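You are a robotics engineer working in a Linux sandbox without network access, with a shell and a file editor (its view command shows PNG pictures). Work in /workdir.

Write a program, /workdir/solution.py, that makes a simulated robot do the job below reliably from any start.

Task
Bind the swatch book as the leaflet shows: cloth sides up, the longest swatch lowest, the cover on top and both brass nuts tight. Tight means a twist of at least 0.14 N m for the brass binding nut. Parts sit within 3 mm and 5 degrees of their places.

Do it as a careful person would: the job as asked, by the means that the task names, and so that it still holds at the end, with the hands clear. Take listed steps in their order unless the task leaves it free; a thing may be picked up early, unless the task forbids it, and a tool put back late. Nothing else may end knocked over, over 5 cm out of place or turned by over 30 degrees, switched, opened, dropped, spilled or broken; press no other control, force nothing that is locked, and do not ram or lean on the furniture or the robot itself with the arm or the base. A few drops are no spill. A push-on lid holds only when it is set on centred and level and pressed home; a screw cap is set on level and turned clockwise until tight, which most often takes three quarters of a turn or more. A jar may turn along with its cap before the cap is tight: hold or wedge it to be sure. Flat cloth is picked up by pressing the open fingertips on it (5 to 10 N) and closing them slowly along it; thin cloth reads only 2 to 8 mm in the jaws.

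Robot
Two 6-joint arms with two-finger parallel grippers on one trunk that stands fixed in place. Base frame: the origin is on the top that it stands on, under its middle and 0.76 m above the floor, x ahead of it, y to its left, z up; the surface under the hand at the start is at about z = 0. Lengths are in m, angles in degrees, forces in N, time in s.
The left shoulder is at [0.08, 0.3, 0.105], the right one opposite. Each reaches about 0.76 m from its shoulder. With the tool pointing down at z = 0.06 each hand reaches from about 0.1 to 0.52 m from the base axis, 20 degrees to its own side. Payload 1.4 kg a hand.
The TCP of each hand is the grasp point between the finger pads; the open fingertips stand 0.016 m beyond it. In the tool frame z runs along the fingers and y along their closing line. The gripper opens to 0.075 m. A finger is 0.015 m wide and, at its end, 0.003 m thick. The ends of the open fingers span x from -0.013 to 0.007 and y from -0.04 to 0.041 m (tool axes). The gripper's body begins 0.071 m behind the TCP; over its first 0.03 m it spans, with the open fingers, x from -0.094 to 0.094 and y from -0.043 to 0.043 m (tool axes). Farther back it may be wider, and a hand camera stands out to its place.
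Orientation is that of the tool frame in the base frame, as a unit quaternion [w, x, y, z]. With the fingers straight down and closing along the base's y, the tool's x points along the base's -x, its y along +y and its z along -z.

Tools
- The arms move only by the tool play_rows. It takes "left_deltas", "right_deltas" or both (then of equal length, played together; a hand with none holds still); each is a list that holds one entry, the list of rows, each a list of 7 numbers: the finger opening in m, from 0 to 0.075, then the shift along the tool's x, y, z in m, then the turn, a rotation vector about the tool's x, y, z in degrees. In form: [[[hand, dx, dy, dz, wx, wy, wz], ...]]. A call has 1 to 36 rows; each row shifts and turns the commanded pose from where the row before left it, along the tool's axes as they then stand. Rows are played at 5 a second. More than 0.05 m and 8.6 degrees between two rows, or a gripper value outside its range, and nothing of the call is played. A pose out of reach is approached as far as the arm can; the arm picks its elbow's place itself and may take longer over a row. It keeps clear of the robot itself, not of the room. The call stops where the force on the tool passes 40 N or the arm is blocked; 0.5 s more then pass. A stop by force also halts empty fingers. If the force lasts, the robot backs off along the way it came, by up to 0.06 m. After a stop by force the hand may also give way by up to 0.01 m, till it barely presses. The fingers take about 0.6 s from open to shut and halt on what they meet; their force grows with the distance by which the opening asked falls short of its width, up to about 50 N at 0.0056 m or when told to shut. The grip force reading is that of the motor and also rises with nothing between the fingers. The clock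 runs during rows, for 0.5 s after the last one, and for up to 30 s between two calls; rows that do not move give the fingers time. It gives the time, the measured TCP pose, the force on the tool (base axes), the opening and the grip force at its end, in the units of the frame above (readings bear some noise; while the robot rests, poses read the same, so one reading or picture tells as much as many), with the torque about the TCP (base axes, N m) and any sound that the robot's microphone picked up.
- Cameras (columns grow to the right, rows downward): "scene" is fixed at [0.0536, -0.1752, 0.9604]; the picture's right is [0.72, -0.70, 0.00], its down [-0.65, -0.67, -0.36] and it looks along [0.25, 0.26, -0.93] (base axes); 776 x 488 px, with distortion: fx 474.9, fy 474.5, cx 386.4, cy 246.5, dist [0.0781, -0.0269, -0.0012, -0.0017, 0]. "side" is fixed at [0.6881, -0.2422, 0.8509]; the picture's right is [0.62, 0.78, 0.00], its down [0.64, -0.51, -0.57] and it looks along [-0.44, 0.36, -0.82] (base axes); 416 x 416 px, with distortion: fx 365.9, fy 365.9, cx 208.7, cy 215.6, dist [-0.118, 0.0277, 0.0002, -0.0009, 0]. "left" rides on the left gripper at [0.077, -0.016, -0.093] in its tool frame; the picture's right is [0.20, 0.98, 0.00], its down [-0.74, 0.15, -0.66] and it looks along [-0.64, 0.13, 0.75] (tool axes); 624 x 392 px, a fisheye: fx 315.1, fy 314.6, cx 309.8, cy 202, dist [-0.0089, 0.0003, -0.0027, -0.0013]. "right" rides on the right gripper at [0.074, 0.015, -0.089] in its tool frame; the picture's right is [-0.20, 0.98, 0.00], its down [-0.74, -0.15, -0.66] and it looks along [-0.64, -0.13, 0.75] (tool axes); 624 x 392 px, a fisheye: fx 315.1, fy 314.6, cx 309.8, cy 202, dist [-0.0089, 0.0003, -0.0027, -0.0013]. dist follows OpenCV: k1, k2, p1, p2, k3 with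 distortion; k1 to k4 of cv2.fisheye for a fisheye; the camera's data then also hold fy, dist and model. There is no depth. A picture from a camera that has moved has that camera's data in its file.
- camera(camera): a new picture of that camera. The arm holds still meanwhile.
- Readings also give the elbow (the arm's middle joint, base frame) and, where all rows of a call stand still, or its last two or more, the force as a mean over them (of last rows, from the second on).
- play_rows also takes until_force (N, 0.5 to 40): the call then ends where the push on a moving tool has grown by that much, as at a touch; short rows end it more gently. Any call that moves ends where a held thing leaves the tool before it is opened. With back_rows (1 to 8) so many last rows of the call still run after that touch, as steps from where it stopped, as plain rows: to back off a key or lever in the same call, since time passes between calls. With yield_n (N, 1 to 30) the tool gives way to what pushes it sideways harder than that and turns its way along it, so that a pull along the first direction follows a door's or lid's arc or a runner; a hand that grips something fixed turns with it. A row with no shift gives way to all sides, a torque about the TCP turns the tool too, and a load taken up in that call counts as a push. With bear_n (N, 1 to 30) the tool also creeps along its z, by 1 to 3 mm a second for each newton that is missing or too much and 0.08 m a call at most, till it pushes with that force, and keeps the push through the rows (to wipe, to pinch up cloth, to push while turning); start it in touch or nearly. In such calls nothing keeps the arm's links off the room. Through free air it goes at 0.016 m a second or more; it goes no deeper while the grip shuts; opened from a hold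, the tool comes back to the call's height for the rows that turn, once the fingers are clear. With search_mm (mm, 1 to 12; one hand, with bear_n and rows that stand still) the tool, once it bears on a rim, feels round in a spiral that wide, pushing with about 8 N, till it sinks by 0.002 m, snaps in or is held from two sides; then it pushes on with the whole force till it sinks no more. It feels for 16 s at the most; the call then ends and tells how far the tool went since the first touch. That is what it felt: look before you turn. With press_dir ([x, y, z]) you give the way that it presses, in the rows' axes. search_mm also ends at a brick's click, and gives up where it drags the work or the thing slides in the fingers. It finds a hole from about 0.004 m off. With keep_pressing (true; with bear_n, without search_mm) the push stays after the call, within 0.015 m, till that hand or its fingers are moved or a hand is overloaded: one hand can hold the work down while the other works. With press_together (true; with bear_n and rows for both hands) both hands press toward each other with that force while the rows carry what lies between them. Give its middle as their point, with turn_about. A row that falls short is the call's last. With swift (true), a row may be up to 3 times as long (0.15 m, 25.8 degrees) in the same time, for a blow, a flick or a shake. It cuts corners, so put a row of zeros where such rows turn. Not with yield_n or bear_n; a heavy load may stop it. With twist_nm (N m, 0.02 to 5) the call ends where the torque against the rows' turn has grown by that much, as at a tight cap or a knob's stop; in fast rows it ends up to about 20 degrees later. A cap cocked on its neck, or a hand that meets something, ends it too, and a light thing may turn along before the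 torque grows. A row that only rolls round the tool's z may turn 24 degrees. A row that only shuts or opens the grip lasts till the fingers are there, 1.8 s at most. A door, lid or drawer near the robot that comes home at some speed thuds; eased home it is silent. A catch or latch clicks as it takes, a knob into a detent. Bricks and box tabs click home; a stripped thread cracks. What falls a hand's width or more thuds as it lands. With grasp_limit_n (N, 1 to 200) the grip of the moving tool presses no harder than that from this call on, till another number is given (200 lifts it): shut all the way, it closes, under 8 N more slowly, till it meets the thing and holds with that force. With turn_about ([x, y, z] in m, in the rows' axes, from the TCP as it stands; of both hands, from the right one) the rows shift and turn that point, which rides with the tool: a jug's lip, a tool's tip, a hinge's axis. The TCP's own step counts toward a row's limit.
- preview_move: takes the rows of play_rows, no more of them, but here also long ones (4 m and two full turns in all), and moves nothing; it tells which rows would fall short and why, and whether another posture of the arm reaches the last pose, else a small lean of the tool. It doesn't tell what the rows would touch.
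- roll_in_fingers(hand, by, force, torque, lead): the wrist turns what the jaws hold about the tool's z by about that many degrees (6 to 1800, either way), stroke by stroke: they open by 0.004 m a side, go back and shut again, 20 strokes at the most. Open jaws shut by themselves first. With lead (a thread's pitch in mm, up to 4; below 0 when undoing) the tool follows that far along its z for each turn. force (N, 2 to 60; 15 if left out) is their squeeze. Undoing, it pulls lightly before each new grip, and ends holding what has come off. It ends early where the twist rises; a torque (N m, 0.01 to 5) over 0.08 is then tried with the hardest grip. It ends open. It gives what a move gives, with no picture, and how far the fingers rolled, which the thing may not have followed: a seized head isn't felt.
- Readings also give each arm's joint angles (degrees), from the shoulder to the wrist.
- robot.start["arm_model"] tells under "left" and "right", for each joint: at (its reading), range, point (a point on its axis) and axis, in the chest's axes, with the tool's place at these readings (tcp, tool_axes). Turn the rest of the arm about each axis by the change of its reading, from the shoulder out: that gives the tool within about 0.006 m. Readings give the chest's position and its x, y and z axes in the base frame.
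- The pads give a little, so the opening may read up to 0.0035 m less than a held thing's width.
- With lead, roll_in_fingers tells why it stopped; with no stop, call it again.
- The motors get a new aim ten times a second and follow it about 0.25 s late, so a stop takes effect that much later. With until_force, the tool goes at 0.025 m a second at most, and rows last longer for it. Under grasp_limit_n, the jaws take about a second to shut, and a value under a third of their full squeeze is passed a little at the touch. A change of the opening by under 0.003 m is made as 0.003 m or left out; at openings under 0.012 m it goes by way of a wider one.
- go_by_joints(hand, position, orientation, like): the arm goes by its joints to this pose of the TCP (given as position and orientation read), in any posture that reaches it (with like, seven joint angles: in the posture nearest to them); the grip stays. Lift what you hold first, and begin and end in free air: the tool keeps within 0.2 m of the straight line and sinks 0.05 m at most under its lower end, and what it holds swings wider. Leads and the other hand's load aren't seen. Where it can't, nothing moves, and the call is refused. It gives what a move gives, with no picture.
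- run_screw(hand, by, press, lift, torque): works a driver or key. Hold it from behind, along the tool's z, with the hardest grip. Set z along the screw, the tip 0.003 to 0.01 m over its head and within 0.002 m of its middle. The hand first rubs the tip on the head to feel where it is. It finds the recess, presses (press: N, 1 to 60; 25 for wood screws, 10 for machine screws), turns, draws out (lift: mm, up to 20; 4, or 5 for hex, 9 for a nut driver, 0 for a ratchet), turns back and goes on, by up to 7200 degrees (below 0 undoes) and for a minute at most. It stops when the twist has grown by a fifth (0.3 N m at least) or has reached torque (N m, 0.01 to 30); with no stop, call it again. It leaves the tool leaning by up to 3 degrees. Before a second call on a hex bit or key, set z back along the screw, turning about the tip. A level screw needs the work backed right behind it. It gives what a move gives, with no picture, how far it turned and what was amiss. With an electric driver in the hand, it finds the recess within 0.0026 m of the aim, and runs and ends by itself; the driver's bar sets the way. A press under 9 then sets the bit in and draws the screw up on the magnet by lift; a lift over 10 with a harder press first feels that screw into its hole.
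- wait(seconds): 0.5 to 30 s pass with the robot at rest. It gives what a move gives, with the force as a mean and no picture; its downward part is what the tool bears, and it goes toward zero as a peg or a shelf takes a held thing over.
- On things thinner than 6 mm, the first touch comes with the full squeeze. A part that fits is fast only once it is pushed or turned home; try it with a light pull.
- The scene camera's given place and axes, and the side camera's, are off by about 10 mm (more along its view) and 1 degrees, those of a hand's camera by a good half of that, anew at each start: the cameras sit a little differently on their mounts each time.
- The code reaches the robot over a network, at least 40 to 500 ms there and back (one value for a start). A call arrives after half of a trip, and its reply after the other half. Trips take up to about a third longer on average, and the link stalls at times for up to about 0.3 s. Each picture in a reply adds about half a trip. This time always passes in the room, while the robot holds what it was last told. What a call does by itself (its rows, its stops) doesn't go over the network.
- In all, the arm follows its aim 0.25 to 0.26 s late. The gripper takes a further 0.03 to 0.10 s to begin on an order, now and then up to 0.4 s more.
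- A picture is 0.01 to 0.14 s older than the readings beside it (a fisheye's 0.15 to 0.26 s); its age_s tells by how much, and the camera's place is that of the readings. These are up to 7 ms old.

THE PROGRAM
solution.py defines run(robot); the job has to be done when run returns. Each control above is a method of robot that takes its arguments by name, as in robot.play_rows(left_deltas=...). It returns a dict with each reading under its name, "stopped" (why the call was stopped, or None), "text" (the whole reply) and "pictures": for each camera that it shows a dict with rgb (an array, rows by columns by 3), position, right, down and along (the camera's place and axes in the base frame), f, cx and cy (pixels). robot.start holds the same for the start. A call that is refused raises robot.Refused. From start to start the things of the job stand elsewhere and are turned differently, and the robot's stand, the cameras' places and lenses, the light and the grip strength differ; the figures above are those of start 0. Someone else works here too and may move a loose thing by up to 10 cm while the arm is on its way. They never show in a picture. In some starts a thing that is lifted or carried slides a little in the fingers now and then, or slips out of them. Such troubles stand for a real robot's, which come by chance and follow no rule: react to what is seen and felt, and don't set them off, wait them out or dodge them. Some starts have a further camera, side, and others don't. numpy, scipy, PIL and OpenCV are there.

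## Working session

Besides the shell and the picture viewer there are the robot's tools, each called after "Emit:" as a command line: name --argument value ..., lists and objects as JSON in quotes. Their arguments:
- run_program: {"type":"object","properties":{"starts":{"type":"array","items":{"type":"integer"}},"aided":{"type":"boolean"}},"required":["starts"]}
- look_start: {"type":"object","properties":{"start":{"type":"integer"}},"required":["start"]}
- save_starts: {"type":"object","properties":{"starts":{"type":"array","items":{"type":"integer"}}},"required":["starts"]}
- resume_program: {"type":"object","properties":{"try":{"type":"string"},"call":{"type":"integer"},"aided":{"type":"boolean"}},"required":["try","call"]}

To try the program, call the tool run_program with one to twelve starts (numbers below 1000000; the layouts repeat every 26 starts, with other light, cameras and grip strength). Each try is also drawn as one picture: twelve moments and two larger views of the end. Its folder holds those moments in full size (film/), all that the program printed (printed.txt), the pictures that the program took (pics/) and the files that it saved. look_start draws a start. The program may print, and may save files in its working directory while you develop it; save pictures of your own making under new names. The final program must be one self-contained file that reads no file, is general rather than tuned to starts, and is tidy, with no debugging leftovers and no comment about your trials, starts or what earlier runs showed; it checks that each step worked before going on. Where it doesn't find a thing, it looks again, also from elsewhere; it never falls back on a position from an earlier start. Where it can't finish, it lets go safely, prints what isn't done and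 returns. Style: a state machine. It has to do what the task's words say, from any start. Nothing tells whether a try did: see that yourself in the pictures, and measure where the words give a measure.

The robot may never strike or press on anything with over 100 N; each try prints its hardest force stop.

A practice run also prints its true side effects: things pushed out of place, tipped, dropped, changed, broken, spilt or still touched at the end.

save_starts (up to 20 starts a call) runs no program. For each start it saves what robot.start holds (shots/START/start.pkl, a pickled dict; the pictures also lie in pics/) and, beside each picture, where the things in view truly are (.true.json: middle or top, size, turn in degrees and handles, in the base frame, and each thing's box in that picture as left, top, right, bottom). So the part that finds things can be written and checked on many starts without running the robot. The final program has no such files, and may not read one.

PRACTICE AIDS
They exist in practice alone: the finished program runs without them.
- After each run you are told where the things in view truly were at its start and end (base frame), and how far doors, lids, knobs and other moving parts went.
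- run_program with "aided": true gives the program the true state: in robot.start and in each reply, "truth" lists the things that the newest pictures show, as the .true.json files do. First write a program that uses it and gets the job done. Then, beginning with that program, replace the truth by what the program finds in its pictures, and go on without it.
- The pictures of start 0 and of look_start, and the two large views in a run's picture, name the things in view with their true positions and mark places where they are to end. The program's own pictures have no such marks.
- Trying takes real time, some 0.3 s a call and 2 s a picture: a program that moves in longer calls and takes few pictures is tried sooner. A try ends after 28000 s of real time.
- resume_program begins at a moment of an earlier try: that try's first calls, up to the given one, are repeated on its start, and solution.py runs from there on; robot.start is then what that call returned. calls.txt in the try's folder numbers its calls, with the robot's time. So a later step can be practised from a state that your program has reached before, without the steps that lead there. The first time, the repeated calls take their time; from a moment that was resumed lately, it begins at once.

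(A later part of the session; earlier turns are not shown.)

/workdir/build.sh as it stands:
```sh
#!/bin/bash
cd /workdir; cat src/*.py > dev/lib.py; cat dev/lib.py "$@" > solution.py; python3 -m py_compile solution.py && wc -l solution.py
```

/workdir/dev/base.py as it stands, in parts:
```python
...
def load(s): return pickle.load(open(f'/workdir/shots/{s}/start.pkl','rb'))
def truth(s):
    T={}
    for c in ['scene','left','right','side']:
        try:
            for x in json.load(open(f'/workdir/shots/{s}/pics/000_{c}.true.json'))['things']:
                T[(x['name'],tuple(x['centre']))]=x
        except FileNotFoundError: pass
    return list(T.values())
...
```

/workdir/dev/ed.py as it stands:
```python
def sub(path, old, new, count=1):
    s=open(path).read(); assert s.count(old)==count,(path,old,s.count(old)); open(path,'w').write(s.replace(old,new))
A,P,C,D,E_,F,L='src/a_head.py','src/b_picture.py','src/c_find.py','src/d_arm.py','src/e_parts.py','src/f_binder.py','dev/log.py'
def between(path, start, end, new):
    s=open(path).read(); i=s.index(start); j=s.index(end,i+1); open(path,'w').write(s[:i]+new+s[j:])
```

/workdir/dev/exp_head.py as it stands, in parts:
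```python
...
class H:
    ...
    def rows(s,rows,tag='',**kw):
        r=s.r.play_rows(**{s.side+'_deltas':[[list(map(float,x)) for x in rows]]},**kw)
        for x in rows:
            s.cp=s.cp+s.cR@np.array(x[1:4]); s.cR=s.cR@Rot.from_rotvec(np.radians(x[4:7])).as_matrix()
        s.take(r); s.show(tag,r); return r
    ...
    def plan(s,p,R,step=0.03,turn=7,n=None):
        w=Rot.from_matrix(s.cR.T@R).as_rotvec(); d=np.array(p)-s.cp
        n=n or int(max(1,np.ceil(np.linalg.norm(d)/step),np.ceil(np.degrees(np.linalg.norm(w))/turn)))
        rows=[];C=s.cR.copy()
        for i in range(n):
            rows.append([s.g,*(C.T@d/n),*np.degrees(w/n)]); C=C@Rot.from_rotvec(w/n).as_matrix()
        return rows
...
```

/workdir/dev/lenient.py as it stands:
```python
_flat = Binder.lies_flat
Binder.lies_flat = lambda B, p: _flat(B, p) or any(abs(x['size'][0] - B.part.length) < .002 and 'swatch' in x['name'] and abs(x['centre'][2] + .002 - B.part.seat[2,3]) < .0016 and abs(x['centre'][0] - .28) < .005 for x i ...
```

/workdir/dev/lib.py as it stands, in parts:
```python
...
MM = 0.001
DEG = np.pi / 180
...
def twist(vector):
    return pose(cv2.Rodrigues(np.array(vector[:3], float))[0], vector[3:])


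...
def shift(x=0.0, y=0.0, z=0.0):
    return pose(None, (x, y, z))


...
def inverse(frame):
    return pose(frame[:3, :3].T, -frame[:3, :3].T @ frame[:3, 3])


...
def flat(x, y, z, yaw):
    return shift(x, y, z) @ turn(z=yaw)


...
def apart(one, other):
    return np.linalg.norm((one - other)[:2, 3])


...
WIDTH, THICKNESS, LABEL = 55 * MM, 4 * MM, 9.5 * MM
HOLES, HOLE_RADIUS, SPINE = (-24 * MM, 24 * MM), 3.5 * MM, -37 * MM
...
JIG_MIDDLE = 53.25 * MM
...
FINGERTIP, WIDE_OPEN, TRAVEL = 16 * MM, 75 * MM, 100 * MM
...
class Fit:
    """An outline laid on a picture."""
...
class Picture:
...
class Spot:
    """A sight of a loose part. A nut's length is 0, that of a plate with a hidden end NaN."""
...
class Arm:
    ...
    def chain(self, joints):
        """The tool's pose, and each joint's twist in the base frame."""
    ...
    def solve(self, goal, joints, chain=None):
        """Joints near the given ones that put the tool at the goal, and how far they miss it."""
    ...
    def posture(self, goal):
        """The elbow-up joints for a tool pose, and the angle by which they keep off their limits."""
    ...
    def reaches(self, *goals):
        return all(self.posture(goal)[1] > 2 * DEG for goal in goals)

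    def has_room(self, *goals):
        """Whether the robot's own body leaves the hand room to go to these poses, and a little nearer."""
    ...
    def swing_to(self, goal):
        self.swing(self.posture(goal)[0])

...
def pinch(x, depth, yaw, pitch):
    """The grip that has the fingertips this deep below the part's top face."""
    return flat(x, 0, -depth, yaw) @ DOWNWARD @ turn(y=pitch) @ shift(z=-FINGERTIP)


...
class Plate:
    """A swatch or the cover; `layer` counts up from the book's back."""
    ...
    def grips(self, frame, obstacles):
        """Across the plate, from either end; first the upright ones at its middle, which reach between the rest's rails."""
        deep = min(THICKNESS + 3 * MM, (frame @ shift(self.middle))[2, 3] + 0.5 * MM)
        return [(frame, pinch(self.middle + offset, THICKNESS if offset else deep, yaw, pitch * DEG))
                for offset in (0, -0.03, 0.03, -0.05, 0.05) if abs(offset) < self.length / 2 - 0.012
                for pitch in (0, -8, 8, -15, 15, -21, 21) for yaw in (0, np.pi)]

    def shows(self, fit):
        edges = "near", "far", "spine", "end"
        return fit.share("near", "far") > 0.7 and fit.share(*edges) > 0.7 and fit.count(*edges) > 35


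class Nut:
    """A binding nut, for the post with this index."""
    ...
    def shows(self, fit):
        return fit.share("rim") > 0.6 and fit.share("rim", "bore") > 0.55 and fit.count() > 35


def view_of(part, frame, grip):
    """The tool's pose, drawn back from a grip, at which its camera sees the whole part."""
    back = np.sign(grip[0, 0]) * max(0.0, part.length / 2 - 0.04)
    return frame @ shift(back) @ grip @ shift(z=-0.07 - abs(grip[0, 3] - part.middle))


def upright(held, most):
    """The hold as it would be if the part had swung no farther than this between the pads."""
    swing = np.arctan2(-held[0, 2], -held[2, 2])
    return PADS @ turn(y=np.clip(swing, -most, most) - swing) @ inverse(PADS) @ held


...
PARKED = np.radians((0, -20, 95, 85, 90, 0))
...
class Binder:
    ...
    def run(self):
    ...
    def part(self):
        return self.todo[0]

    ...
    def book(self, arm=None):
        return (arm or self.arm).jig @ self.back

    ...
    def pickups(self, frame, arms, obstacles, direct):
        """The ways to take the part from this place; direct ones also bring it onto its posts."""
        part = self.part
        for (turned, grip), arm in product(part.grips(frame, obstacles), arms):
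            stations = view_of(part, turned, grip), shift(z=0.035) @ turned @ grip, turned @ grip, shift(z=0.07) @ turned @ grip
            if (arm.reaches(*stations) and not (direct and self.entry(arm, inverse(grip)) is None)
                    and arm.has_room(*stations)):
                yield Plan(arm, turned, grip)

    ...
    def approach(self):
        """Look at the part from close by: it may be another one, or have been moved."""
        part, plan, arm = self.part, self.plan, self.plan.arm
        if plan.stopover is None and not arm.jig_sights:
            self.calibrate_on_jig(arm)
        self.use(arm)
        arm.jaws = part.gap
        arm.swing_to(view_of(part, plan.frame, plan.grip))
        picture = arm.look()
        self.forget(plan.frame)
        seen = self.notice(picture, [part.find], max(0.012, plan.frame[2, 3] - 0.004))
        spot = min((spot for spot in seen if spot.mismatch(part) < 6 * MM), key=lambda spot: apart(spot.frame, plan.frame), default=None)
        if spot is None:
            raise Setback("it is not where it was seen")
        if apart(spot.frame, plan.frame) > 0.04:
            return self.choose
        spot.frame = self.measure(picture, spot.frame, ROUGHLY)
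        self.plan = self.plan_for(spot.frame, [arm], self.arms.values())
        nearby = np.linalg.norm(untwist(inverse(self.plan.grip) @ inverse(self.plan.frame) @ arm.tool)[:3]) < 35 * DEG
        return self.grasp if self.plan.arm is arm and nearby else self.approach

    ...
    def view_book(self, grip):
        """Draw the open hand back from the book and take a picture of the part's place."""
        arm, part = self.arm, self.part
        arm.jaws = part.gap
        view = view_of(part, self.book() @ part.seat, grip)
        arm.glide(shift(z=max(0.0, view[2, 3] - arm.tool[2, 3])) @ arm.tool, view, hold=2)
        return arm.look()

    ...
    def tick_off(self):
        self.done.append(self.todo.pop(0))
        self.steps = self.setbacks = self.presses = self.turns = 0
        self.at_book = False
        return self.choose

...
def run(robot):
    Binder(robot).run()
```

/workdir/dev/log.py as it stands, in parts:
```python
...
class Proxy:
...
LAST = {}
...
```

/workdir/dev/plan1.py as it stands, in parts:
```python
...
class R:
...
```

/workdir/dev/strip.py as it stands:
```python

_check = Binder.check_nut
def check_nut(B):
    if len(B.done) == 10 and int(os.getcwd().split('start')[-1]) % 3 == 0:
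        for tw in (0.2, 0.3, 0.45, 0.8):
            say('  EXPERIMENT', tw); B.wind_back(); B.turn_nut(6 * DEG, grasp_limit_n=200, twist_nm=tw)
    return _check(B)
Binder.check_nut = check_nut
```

```bash
cd /workdir && cat > dev/t15.py <<'E'
import sys; a=sys.argv[1:]; sys.argv=sys.argv[:1]
exec(open('/workdir/dev/plan1.py').read())
for s in map(int,a):
    T=truth(s); r=R(); r.start=load(s); B=r.B=Binder(r)
    for arm in B.arms.values(): arm.first_jig=flat(.28,.06+JIG_MIDDLE,0,-90*DEG); arm.joints=PARKED.copy(); arm.command=arm.chain(PARKED)[0]
    x=[x for x in T if 'beige canvas' in x['name']][0]
    fr=flat(*x['centre'][:2],.017,x['yaw']*DEG)@shift(-x['size'][0]/2-SPINE)
    B.tick_off(); part=B.part; arm=B.arms['left']
    print('layout',s,x['centre'],x['yaw'])
    for off in (0,-.03,.03,-.05,.05,-.065,.065):
      for yaw in (0,np.pi):
        row=[]
        for pitch in (-28,-21,-15,-8,0,8,15,21,28):
            grip=pinch(part.middle+off,THICKNESS,yaw,pitch*DEG)
            st=view_of(part,fr,grip),shift(z=.035)@fr@grip,fr@grip,shift(z=.07)@fr@grip
            ok=''.join('.r'[not arm.reaches(g)] for g in st); 
            room=''.join('.b'[not arm.has_room(g)] for g in st)
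            row.append(ok+'/'+room)
        g=fr@pinch(part.middle+off,THICKNESS,yaw,0)
        print(f'{off*1e3:4.0f} {np.degrees(yaw):3.0f} r{np.linalg.norm(g[:2,3]-arm.points[0,:2])*1e3:.0f} j6 {np.degrees(arm.posture(g)[0][5]):4.0f}',' '.join(row))
E
python3 dev/t15.py 4 12 24; python3 - <<'E'
import sys; sys.path.insert(0,'/workdir/dev')
from base import *
m=load(4)['arm_model']['left']
for k in m: print(k,m[k])
E
```

```text
layout 4 [0.167, 0.321, 0.015] -84.0
   0   0 r109 j6  -73 rrrr/.bbb r..r/.bbb r.../.bbb ..../bbbb ..../bbbb ..../bbbb ..../bbbb ..../bbbb ..../bbbb
   0 180 r109 j6   64 r..r/.bbb r.../bbbb r.../bbbb ..../bbbb ..../bbbb ..../bbbb ..../bbbb ..../bbbb ..../bbbb
 -30   0 r116 j6  -88 rrrr/.bbb rrrr/.bbb r..r/.bbb r.../.bbb r.../.bbb r.../.bbb ..../bbbb ..../bbbb ..../bbbb
 -30 180 r116 j6   52 r.../.bbb r.../bbbb r.../bbbb r.../.bb. r.../.bb. r.../.bb. r.../..b. r.../.... r.../....
  30   0 r110 j6  -59 r..r/.bbb r.../.bbb r.../.bbb r.../.bbb r.../.bbb r.../.bbb r.../.bbb r.../.bbb r.../.bbb
  30 180 r110 j6   78 rrrr/.bbb r..r/.bbb r.../.bbb r.../.bbb r.../.bbb r.../bbbb r.../bbbb r.../bbbb ..../bbbb
 -50   0 r124 j6  -98 rrrr/.bb. rrrr/.bb. rrrr/.bbb r.../.bbb r.../.bbb r.../.bbb r.../.bbb r.../bbbb r.../bbbb
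 -50 180 r124 j6   46 r.../.bbb r.../.bbb r.../.bb. r.../.bb. r.../.... r.../.... r.../.... r.../.... r.../....
  50   0 r116 j6  -52 r.../.bbb r.../.bbb r.../.bbb r.../.bbb r.../.bbb r.../.bb. r.../.bb. r.../.... r.../....
  50 180 r116 j6   88 rrrr/.bbb rrrr/.bbb r..r/.bbb r.../.bbb r.../.bbb r.../.bbb r.../bbbb r.../bbbb r.../bbbb
 -65   0 r132 j6 -106 rrrr/.... rrrr/..b. rrrr/.bb. rrrr/.bb. r.../.bbb r.../.bbb r.../.bbb r.../.bbb r.../bbbb
 -65 180 r132 j6   42 r.../.bb. r.../.bb. r.../.bb. r.../.... r.../.... r.../.... r.../.... r.../.... r.../....
  65   0 r122 j6  -48 r.../.bbb r.../.bbb r.../.bbb r.../.bb. r.../.bb. r.../.... r.../.... r.../.... r.../....
  65 180 r122 j6   96 rrrr/.bbb rrrr/.bbb rrrr/.bbb r.../.bbb r.../.bbb r.../.bbb r.../.bbb r.../.bbb r.../bbbb
layout 12 [0.17, 0.284, 0.015] -85.0
   0   0 r111 j6  -57 r..r/.bbb r.../bbbb r.../bbbb ..../bbbb ..../bbbb ..../bbbb ..../bbbb ..../bbbb ..../bbb.
   0 180 r111 j6   80 rrrr/.bbb rrrr/.bbb r.../.bbb r.../bbbb ..../bbbb ..../bbbb ..../bbbb ..../bbbb ..../bbbb
 -30   0 r108 j6  -70 rrrr/.bbb r..r/.bbb r.../.bbb r.../.bbb r.../.bbb r.../bbbb r.../bbbb r.../bbbb ..../bbbb
 -30 180 r108 j6   66 r..r/.bbb r.../.bbb r.../.bbb r.../.bbb r.../bbbb r.../bbbb r.../.bbb r.../.bbb r.../.bbb
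  30   0 r122 j6  -47 r.../bbbb r.../bbbb r.../bbbb r.../.bb. r.../.bb. r.../.... r.../.... r.../.... r.../....
  30 180 r122 j6   96 rrrr/.bbb rrrr/.bbb rrrr/.bbb r.../.bbb r.../.bbb ..../bbbb ..../bbbb ..../bbbb ..../bbbb
 -50   0 r111 j6  -80 rrrr/.bbb r..r/.bbb r.../.bbb r.../.bbb r.../.bbb r.../.bbb r.../.bbb r.../bbbb r.../bbbb
 -50 180 r111 j6   58 r..r/.bbb r.../.bbb r.../.bbb r.../.bbb r.../.bbb r.../.bb. r.../.bb. r.../.bb. r.../.bb.
  50   0 r132 j6  -42 r.../.bbb r.../.bb. r.../.bb. r.../.... r.../.... r.../.... r.../.... r.../.... r.../....
  50 180 r132 j6  106 rrrr/.bb. rrrr/.bb. rrrr/.bbb rrrr/.bbb r.../.bbb r.../.bbb r.../.bbb r.../bbbb r.../bbbb
 -65   0 r115 j6  -88 rrrr/.bbb rrrr/.bbb r..r/.bbb r.../.bbb r.../.bbb r.../.bbb r.../.bbb r.../.bbb r.../.bbb
 -65 180 r115 j6   52 r.../.bbb r.../.bbb r.../.bbb r.../.bb. r.../.bb. r.../.bb. r.../..b. r.../.... r.../....
  65   0 r141 j6  -39 r.../.bb. r.../.... r.../.... r.../.... r.../.... r.../.... r.../.... r.../.... r.../....
  65 180 r141 j6  113 rrrr/.... rrrr/..b. rrrr/.bb. rrrr/.bb. r.../.bbb r.../.bbb r.../.bbb r.../.bbb r.../bbbb
layout 24 [0.167, 0.343, 0.015] -78.0
   0   0 r115 j6  -78 rrrr/.bbb r..r/.bbb r.../.bbb ..../.bbb ..../bbbb ..../bbbb ..../bbbb ..../bbbb ..../bbbb
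   0 180 r115 j6   61 r..r/.bbb r.../bbbb r.../bbbb ..../bbbb ..../bbb. ..../bbb. ..../bbb. ..../bbb. ..../.bb.
 -30   0 r124 j6  -93 rrrr/.bb. rrrr/.bb. rrrr/.bbb r.../.bbb r.../.bbb ..../.bbb ..../bbbb ..../bbbb ..../bbbb
 -30 180 r124 j6   50 r.../.bbb r.../.bbb r.../.bb. r.../.bb. ..../.bb. r.../.... r.../.... r.../.... r.../....
  30   0 r114 j6  -65 r..r/.bbb r.../.bbb r.../.bbb r.../.bbb r.../.bbb r.../.bbb r.../.bbb r.../.bbb r.../.bbb
  30 180 r114 j6   73 rrrr/.bbb r..r/.bbb r.../.bbb r.../.bbb r.../.bbb r.../bbbb r.../bbbb ..../bbbb ..../bbbb
 -50   0 r133 j6 -103 rrrr/.... rrrr/..b. rrrr/.bb. r.../.bb. r.../.bbb r.../.bbb r.../.bbb r.../.bbb r.../bbbb
 -50 180 r133 j6   45 r.../.bb. r.../.bb. r.../.bb. r.../.... r.../.... r.../.... r.../.... r.../.... r.../....
  50   0 r117 j6  -57 r.../.bbb r.../.bbb r.../.bbb r.../.bbb r.../.bbb r.../.bb. r.../.bb. r.../.bb. r.../....
  50 180 r117 j6   83 rrrr/.bbb rrrr/.bbb r.../.bbb r.../.bbb r.../.bbb r.../.bbb r.../.bbb r.../bbbb r.../bbbb
 -65   0 r142 j6 -110 rrrr/.... rrrr/.... rrrr/.... rrrr/..b. r.../.bb. r.../.bbb r.../.bbb r.../.bbb r.../.bbb
 -65 180 r142 j6   41 r.../.bb. r.../.... r.../.... r.../.... r.../.... r.../.... r.../.... r.../.... r.../....
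  65   0 r122 j6  -52 r.../.bbb r.../.bbb r.../.bbb r.../.bb. r.../.bb. r.../.... r.../.... r.../.... r.../....
  65 180 r122 j6   91 rrrr/.bbb rrrr/.bbb r.../.bbb r.../.bbb r.../.bbb r.../.bbb r.../.bbb r.../.bbb r.../.bbb
at [0.39, 25.2, 0.0, 75.65, 80.08, 89.63, 0.35]
range [[-148.0, 173.0], [-88.0, 118.0], [0.0, 0.0], [2.0, 175.0], [-88.0, 88.0], [2.0, 178.0], [-118.0, 118.0]]
point [[0.06, 0.3, -0.0409], [0.08, 0.2998, 0.0], [0.08, 0.2998, 0.0], [0.1924, 0.2991, 0.2389], [0.4443, 0.2974, 0.2517], [0.4826, 0.2972, 0.1771], [0.4425, 0.2972, 0.1424]]
axis [[0.0, 0.0, -1.0], [0.0067, 1.0, 0.0], [0.0, 0.0, 0.0], [0.0067, 1.0, 0.0], [0.0067, 1.0, 0.0], [0.9998, -0.0067, -0.0163], [0.0163, 0.0063, 0.9998]]
slides [False, False, False, False, False, False, False]
tcp [0.3964, 0.2964, 0.0122]
tool_axes [[-0.9999, 0.0006, 0.0163], [0.0005, 1.0, -0.0063], [-0.0163, -0.0063, -0.9998]]
```

View /workdir/shots/4/pics/000_scene.png

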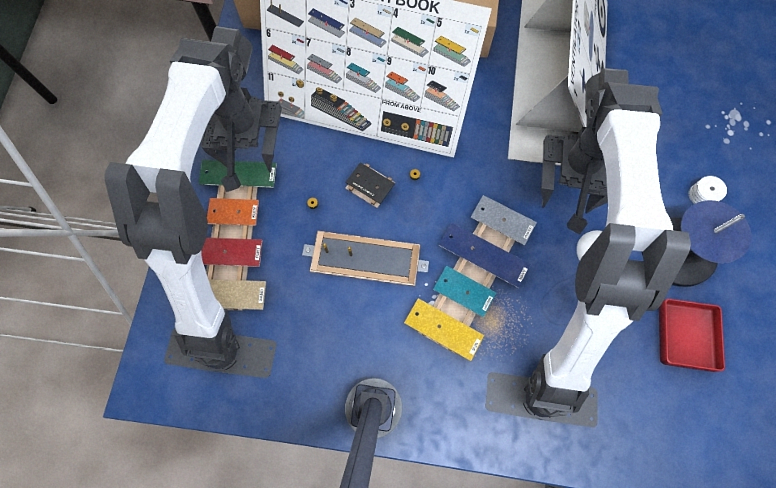

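```bash
cd /workdir && python3 - <<'E'
exec(open('/workdir/dev/ed.py').read())
between(E_,'def view_of(','def upright(','''def view_of(arm, part, frame, grip):
    """The tool's pose, drawn back from a grip and kept off the arm's base, at which its camera sees the whole part."""
    back = np.sign(grip[0, 0]) * max(0.0, part.length / 2 - 0.04)
    off_middle = (grip @ shift(z=FINGERTIP))[0, 3] - part.middle
    view = frame @ shift(back - off_middle) @ grip @ shift(z=-0.07)
    outward = view[:2, 3] - arm.points[0, :2]
    return shift(*outward * max(0.0, 0.14 / np.linalg.norm(outward) - 1)) @ view


''')
sub(F,'stations = view_of(part, turned, grip)','stations = view_of(arm, part, turned, grip)')
sub(F,'arm.swing_to(view_of(part, plan.frame, plan.grip))','arm.swing_to(view_of(arm, part, plan.frame, plan.grip))')
sub(F,'view = view_of(part, self.book()','view = view_of(arm, part, self.book()')
between(E_,'        """Across the plate, from either end;','    def shows(self, fit):\n        edges','''        """Across the plate, from either end; first the upright ones at its middle, which reach between the rest's rails."""
        deep = min(THICKNESS + 3 * MM, (frame @ shift(self.middle))[2, 3] + 0.5 * MM)
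        ways = product((0, -0.03, 0.03, -0.05, 0.05), (0, -8, 8, -15, 15, -21, 21))
        return [(frame, pinch(self.middle + offset, THICKNESS if offset else deep, yaw, pitch * DEG))
                for offset, pitch in sorted(ways, key=lambda way: abs(way[1]) + 18 * bool(way[0]) - 20 * abs(way[0]))
                if abs(offset) < self.length / 2 - 0.012 for yaw in (0, np.pi)]

''')
E
cat dev/ed.py; ./build.sh; (python3 dev/plan1.py 4 12 24 & python3 dev/plan1.py 5 9 21; wait)
```

```text
def sub(path, old, new, count=1):
    s=open(path).read(); assert s.count(old)==count,(path,old,s.count(old)); open(path,'w').write(s.replace(old,new))
A,P,C,D,E_,F,L='src/a_head.py','src/b_picture.py','src/c_find.py','src/d_arm.py','src/e_parts.py','src/f_binder.py','dev/log.py'
def between(path, start, end, new):
    s=open(path).read(); i=s.index(start); j=s.index(end,i+1); open(path,'w').write(s[:i]+new+s[j:])
1513 solution.py
 5 0.06 rR8 |lR0@-50>0.17,0.06,-120|lS0 |rR8 |lS0 |rR8 |rR8 |lS0 |lS0 |l-135p-0/27|l90p-0/27 5s pv15
 4 0.06 rR8 |lR0@-50>0.17,0.10,-120|lS0 |lS8 |lS0 |rR8 |rR8 |lS0 |lS0 |l90p-0/27|r90p20/25 6s pv14
12 0.06 rR8 |lS0@50>0.19,-0.08,-150|lS0 |rR8 |lS0 |rR8 |rR8 |lS0 |lS15|l90p-0/27|l-90p-0/27 6s pv17
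 9 0.06 rR8 |lR-8>0.17,0.10,-120|lS0 |rR8 |lS0 |rR8 |rR8 |lS0 |lS0 |l-105p-20/27|l90p-0/27 10s pv9
21 0.06 rR8 |lS-15>0.17,0.14,-120|lS0 |rR8 |lS0 |rR8 |rR8 |lS0 |lS8 |l45p-0/27|l-90p-0/27 4s pv14
24 0.16 lS15|lR0@-50>0.43,0.06,30|lS0 |lS8 |lS0 |lS21|lS8 |lS0 |lS0 |l-165p-10/27|l-90p-0/27 10s pv21
```

```bash
cd /workdir && python3 - <<'E'
exec(open('/workdir/dev/ed.py').read())
sub(E_,'THICKNESS if offset else deep, yaw','THICKNESS if abs(offset) == 0.03 else deep, yaw')
E
cat > dev/mock.py <<'E'
"""control-flow smoke test: ideal arm, vision that agrees with every guess"""
import sys, random; sys.path.insert(0,'/workdir/dev')
exec(open('/workdir/dev/off.py').read())
from base import load, truth
s=int(sys.argv[1]); fail=float(sys.argv[2]) if len(sys.argv)>2 else 0; random.seed(int(sys.argv[3]) if len(sys.argv)>3 else 0)
class Mock:
    class Refused(Exception): pass
    def __init__(m): m.start=load(s); m.r={k:v for k,v in m.start.items() if k!='pictures'}; m.r.update(stopped=None,text=''); m.calls=0
    def play_rows(m,**k):
        side='left' if 'left_deltas' in k else 'right'; rows=k[side+'_deltas'][0]; a=m.B.arms[side]; T=a.command; q=a.joints
        assert 1<=len(rows)<=36
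        for r in rows:
            lim=3 if k.get('swift') else 1
            assert np.linalg.norm(r[1:4])<=.05*lim and np.linalg.norm(r[4:])<=8.6*lim and 0<=r[0]<=.075,(r,k.keys())
            T=T@twist(np.r_[np.radians(r[4:]),r[1:4]]); q=a.solve(T,q,a.chain)[0]
        x,y,z,w=Rotation.from_matrix(T[:3,:3]).as_quat(); j=np.zeros(7); j[a.JOINTS]=np.degrees(q)
        m.r={**m.r,side+'_position':T[:3,3],side+'_orientation':[w,x,y,z],side+'_joint angles':j,side+'_opening':rows[-1][0] or m.B.part.width,'t':m.r['t']+.2*len(rows)+.8,
             'stopped':'twist' if 'twist_nm' in k and m.B.turns>5.3 else 'force' if random.random()<fail else None}
        return m.r
    def camera(m,camera): return {**m.r,'pictures':{camera:m.start['pictures'][camera]}}
    def preview_move(m,**k): return {**m.r,'text':'ok'}
def fit(p,outline,guess,doubt,reach=6,mask=None,start=None):
    runs=outline(inverse(guess)[:3,3]); ok=random.random()>fail*8
    f=Fit(guess,np.eye(6),{k:len(v)*ok for k,v in runs.items()},{k:len(v) for k,v in runs.items()},1.); LAST.setdefault('fits',[]).append(f); return f
Picture.fit=fit; Picture.best_shift=lambda p,o,g,*a:g
T=truth(s); SP=[]
for x in T:
    if 'canvas swatch' in x['name'] or 'book cover' in x['name']: SP.append((x['size'][0],flat(*x['centre'][:2],.017,x['yaw']*DEG)@shift(-x['size'][0]/2-SPINE)))
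    if 'binding nut' in x['name']: SP.append((0.,flat(*x['centre'][:2],.014,0)))
def finder(nut):
    def f(p,h):
        for l,fr in SP:
            if (l==0)==nut: yield Spot(l,fr,.2)
    return f
find_plates,find_nuts=finder(False),finder(True); Plate.find,Nut.find=staticmethod(find_plates),staticmethod(find_nuts)
JIG=flat(.28,.06+JIG_MIDDLE,0,-90*DEG)
find_jig=lambda p: Fit(inverse(p.eye)@JIG,np.eye(6),{},{},1.)
_g=Binder.grasp
def grasp(B):
    SP[:]=[x for x in SP if apart(x[1],B.plan.frame)>.01]; return _g(B)
Binder.grasp=grasp
_l=Binder.lower_and_let_go
def low(B,place,floor):
    if floor<.005: SP.append((B.part.length,place))
    return _l(B,place,floor)
Binder.lower_and_let_go=low
_t=Binder.is_threaded
m=Mock(); B=m.B=Binder(Proxy(m)); B.run(); print('END',B.robot.t,B.robot.n,len(B.todo))
E
python3 -m pyflakes dev/lib.py; time python3 dev/mock.py 4 > /tmp/m4.txt; tail -70 /tmp/m4.txt | cut -c1-200
```

```text
    turned True 6.34 (2.0 -1.0 -2.9 yaw -51.3 tilt 0.1 0.1) j6 -95 F [-0.5 -0.4  0.1] M [-0.02, -0.01, -0.01] op 20.8 0.0
 438.0 #270 check_nut [9] left
    nut True (-0.0 0.0 -3.9 yaw -0.0 tilt 0.0 0.0) in hand [ 2.46 -1.42  8.34] rim:48/48 bore:20/20 wall:22/22 
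    DONE the first nut
 440.8 #273 choose [10] left
    plan right (473.0 -15.0 14.0 yaw 90.0 tilt 0.0 0.0) S 20 
 440.8 #273 approach [10] left
    seen 0@(473,-15,14,0)
    measure (473.0 -15.0 7.0 yaw 0.0 tilt 0.0 0.0) rim:48/48 bore:20/20 wall:22/22 
    plan right (473.0 -15.0 14.0 yaw 90.0 tilt 0.0 0.0) S 20 
 451.4 #276 grasp [10] right
    measure (473.0 -15.0 7.0 yaw 90.0 tilt 0.0 0.0) rim:48/48 bore:20/20 wall:22/22 
 458.6 #281 line_up [10] right
    held  [0.5 -0.2 1.6 | -0.1 -0.1 0.1] at [101.5 197.8 35.7 | 0.9 -1.5 179.9] rim:48/48 bore:20/20 wall:22/22 op 20.8 
    held  [0.5 -0.2 1.6 | -0.1 -0.1 0.1] at [1.7 2.4 24.2 | 0.3 0.2 -130.0] rim:48/48 bore:20/20 wall:22/22 op 20.8 
    book (280.0 113.3 0.0 yaw -90.0 tilt 0.0 0.0) back [-0.0 0.0 0.0 | 0.0 0.0 0.0] inner:112/112 outer:112/112 | spine:18/18 near:25/25 far:25/25 hole 0:20/20 hole 1:20/20 end:14/14 | post 1:32/32 
 463.2 #285 thread [10] right
    held  [0.5 -0.2 1.6 | -0.1 -0.1 0.1] at [0.6 0.8 14.3 | 0.1 0.1 -129.7] rim:48/48 bore:20/20 wall:22/22 op 20.8 
    book (280.0 113.3 0.0 yaw -90.0 tilt 0.0 0.0) back [-0.0 0.0 0.0 | 0.0 0.0 0.0] inner:112/112 outer:112/112 | spine:18/18 near:25/25 far:25/25 hole 0:20/20 hole 1:20/20 end:14/14 | post 1:32/32 
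    settled [1.8 -0.2 -3.8 | 0.4 0.3 0.5] trim [ 0.03  0.05  0.04 -0.03 -0.03 -0.03]
    held  [0.5 -0.2 1.6 | -0.1 -0.1 0.1] at [-0.5 -0.9 1.7 | -0.0 -0.1 -129.3] rim:48/48 bore:20/20 wall:22/22 op 20.8 
 472.2 #293 start_nut [10] right
    turned False 0.50 (-0.7 -1.5 -0.5 yaw 54.5 tilt -0.1 0.3) j6 100 F [ 0.9 -0.3  0.4] M [-0.01, 0.01, 0.01] op 20.8 0.1
 477.8 #294 wind_back [10] right
    nut True (0.8 1.6 2.7 yaw 0.0 tilt 0.0 0.0) in hand [ 0.86 -1.01  2.66] rim:48/48 bore:20/20 wall:22/22 
 481.8 #296 run_down [10] right
    turned False 1.07 (0.3 -0.7 1.8 yaw 46.2 tilt 0.0 0.3) j6 102 F [ 0.9 -0.3  0.4] M [-0.01, 0.01, 0.01] op 20.8 0.1
 485.8 #297 wind_back [10] right
    nut True (0.8 1.6 2.2 yaw 0.0 tilt 0.0 0.0) in hand [ 0.5  -1.09  4.97] rim:48/48 bore:20/20 wall:22/22 
 489.8 #299 run_down [10] right
    turned False 1.64 (-0.2 -0.7 1.2 yaw 46.2 tilt 0.1 0.3) j6 102 F [ 0.9 -0.3  0.4] M [-0.01, 0.01, 0.01] op 20.8 0.1
 493.8 #300 wind_back [10] right
    nut True (0.8 1.6 1.6 yaw 0.0 tilt 0.0 0.0) in hand [ 0.69 -0.27  4.97] rim:48/48 bore:20/20 wall:22/22 
 497.8 #302 run_down [10] right
    turned False 2.20 (-0.4 -0.6 0.7 yaw 46.1 tilt 0.2 0.3) j6 102 F [ 0.9 -0.3  0.4] M [-0.01, 0.01, 0.01] op 20.8 0.1
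 501.8 #303 wind_back [10] right
    nut True (0.8 1.6 1.1 yaw -0.0 tilt 0.0 0.0) in hand [0.72 0.23 4.95] rim:48/48 bore:20/20 wall:22/22 
 505.8 #305 run_down [10] right
    turned False 2.77 (-0.6 -0.5 0.1 yaw 46.1 tilt 0.2 0.3) j6 102 F [ 0.9 -0.3  0.4] M [-0.01, 0.01, 0.01] op 20.8 0.1
 509.8 #306 wind_back [10] right
    nut True (0.8 1.6 0.5 yaw 0.0 tilt 0.0 0.0) in hand [0.74 0.52 4.94] rim:48/48 bore:20/20 wall:22/22 
 513.8 #308 run_down [10] right
    turned False 3.34 (-0.6 -0.4 -0.5 yaw 46.1 tilt 0.2 0.3) j6 102 F [ 0.9 -0.3  0.4] M [-0.01, 0.01, 0.01] op 20.8 0.1
 517.8 #309 wind_back [10] right
    nut True (0.8 1.6 -0.1 yaw -0.0 tilt 0.0 0.0) in hand [0.81 0.69 5.37] rim:48/48 bore:20/20 wall:22/22 
 521.8 #311 run_down [10] right
    turned False 3.90 (-0.7 -0.4 -1.0 yaw 46.1 tilt 0.2 0.3) j6 102 F [ 0.9 -0.3  0.4] M [-0.01, 0.01, 0.01] op 20.8 0.1
 525.8 #312 wind_back [10] right
    nut True (0.7 1.6 -0.6 yaw 0.0 tilt 0.0 0.0) in hand [0.9  0.8  5.91] rim:48/48 bore:20/20 wall:22/22 
 529.8 #314 run_down [10] right
    turned False 4.47 (-0.7 -0.4 -1.6 yaw 46.1 tilt 0.2 0.3) j6 102 F [ 0.9 -0.3  0.4] M [-0.01, 0.01, 0.01] op 20.8 0.1
 533.8 #315 wind_back [10] right
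    nut True (0.7 1.6 -1.2 yaw 0.0 tilt 0.0 0.0) in hand [0.98 0.87 6.46] rim:48/48 bore:20/20 wall:22/22 
 537.8 #317 run_down [10] right
    turned False 5.03 (-0.8 -0.4 -2.1 yaw 46.1 tilt 0.2 0.3) j6 102 F [ 0.9 -0.3  0.4] M [-0.01, 0.01, 0.01] op 20.8 0.1
 541.8 #318 wind_back [10] right
    nut True (0.7 1.6 -1.7 yaw 0.0 tilt 0.0 0.0) in hand [1.06 0.91 7.  ] rim:48/48 bore:20/20 wall:22/22 
 545.8 #320 tighten [10] right
    turned False 5.60 (-0.7 -0.3 -2.7 yaw 46.1 tilt 0.2 0.3) j6 102 F [ 0.9 -0.3  0.4] M [-0.01, 0.01, 0.01] op 20.8 0.1
 554.8 #322 wind_back [10] right
    nut True (0.8 1.6 -2.3 yaw 0.0 tilt 0.0 0.0) in hand [1.07 0.91 7.56] rim:48/48 bore:20/20 wall:22/22 
 558.8 #324 tighten [10] right
    ! 325 play_rows {'grasp_limit_n': 200, 'twist_nm': 0.2} 
    turned True 6.17 (-0.7 -0.3 -3.2 yaw 46.1 tilt 0.2 0.3) j6 102 F [ 0.9 -0.3  0.4] M [-0.01, 0.01, 0.01] op 20.8 0.1
 566.8 #325 check_nut [10] right
    nut True (-0.0 -0.0 -4.0 yaw 0.0 tilt 0.0 0.0) in hand [-1.12 -1.68  8.03] rim:48/48 bore:20/20 wall:22/22 
    DONE the second nut
 569.6 #328 choose [11] right
 569.6 #328 finish [11] right
END 574.200000000001 329 0
python3.13: No module named pyflakes

real	0m11.963s
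user	0m11.945s
sys	0m0.336s
```

```bash
cd /workdir && for k in 1 2 3 4 5 6; do (timeout 250 python3 dev/mock.py $((k*4)) 0.0$((k%3+1)) $k > /tmp/m$k.txt 2>&1; echo "$k: $(grep -c Setback /tmp/m$k.txt) $(grep -E 'Not done|Error|While' /tmp/m$k.txt | head -3) $(tail -1 /tmp/m$k.txt)") & [ $((k%2)) = 0 ] && wait; done; cat /tmp/m?.txt | grep -E '^ *[0-9.]+ #' | awk '{print $3}' | sort | uniq -c; ./build.sh dev/dbg.py dev/log.py dev/lenient.py dev/strip.py
```

```text
2: 6 Not done: the swatch of 175 mm, the swatch of 164 mm, the swatch of 153 mm, the swatch of 142 mm, the swatch of 131 mm, the swatch of 120 mm, the swatch of 109 mm, the swatch of 98 mm, the cover, the first nut, the second nut END 210.80000000000013 113 11
1: 7 Not done: the swatch of 164 mm, the swatch of 153 mm, the swatch of 142 mm, the swatch of 131 mm, the swatch of 120 mm, the swatch of 109 mm, the swatch of 98 mm, the cover, the first nut, the second nut END 244.4000000000003 138 10
4: 6 Not done: the swatch of 175 mm, the swatch of 164 mm, the swatch of 153 mm, the swatch of 142 mm, the swatch of 131 mm, the swatch of 120 mm, the swatch of 109 mm, the swatch of 98 mm, the cover, the first nut, the second nut END 228.20000000000024 124 11
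3: 6 Not done: the swatch of 175 mm, the swatch of 164 mm, the swatch of 153 mm, the swatch of 142 mm, the swatch of 131 mm, the swatch of 120 mm, the swatch of 109 mm, the swatch of 98 mm, the cover, the first nut, the second nut END 260.2000000000003 136 11
5: 6 Not done: the swatch of 175 mm, the swatch of 164 mm, the swatch of 153 mm, the swatch of 142 mm, the swatch of 131 mm, the swatch of 120 mm, the swatch of 109 mm, the swatch of 98 mm, the cover, the first nut, the second nut
While letting go: the right arm was stopped on its way: force END 150.00000000000003 82 11
6: 11 Not done: the cover, the first nut, the second nut END 613.4000000000001 408 3
     27 approach
     48 choose
      6 finish
      6 give_up
     19 grasp
      9 inspect
      9 lay_down
     13 line_up
      7 locate_jig
      6 prepare
     36 recover
      4 set_down
     27 survey
     11 thread
1630 solution.py
```

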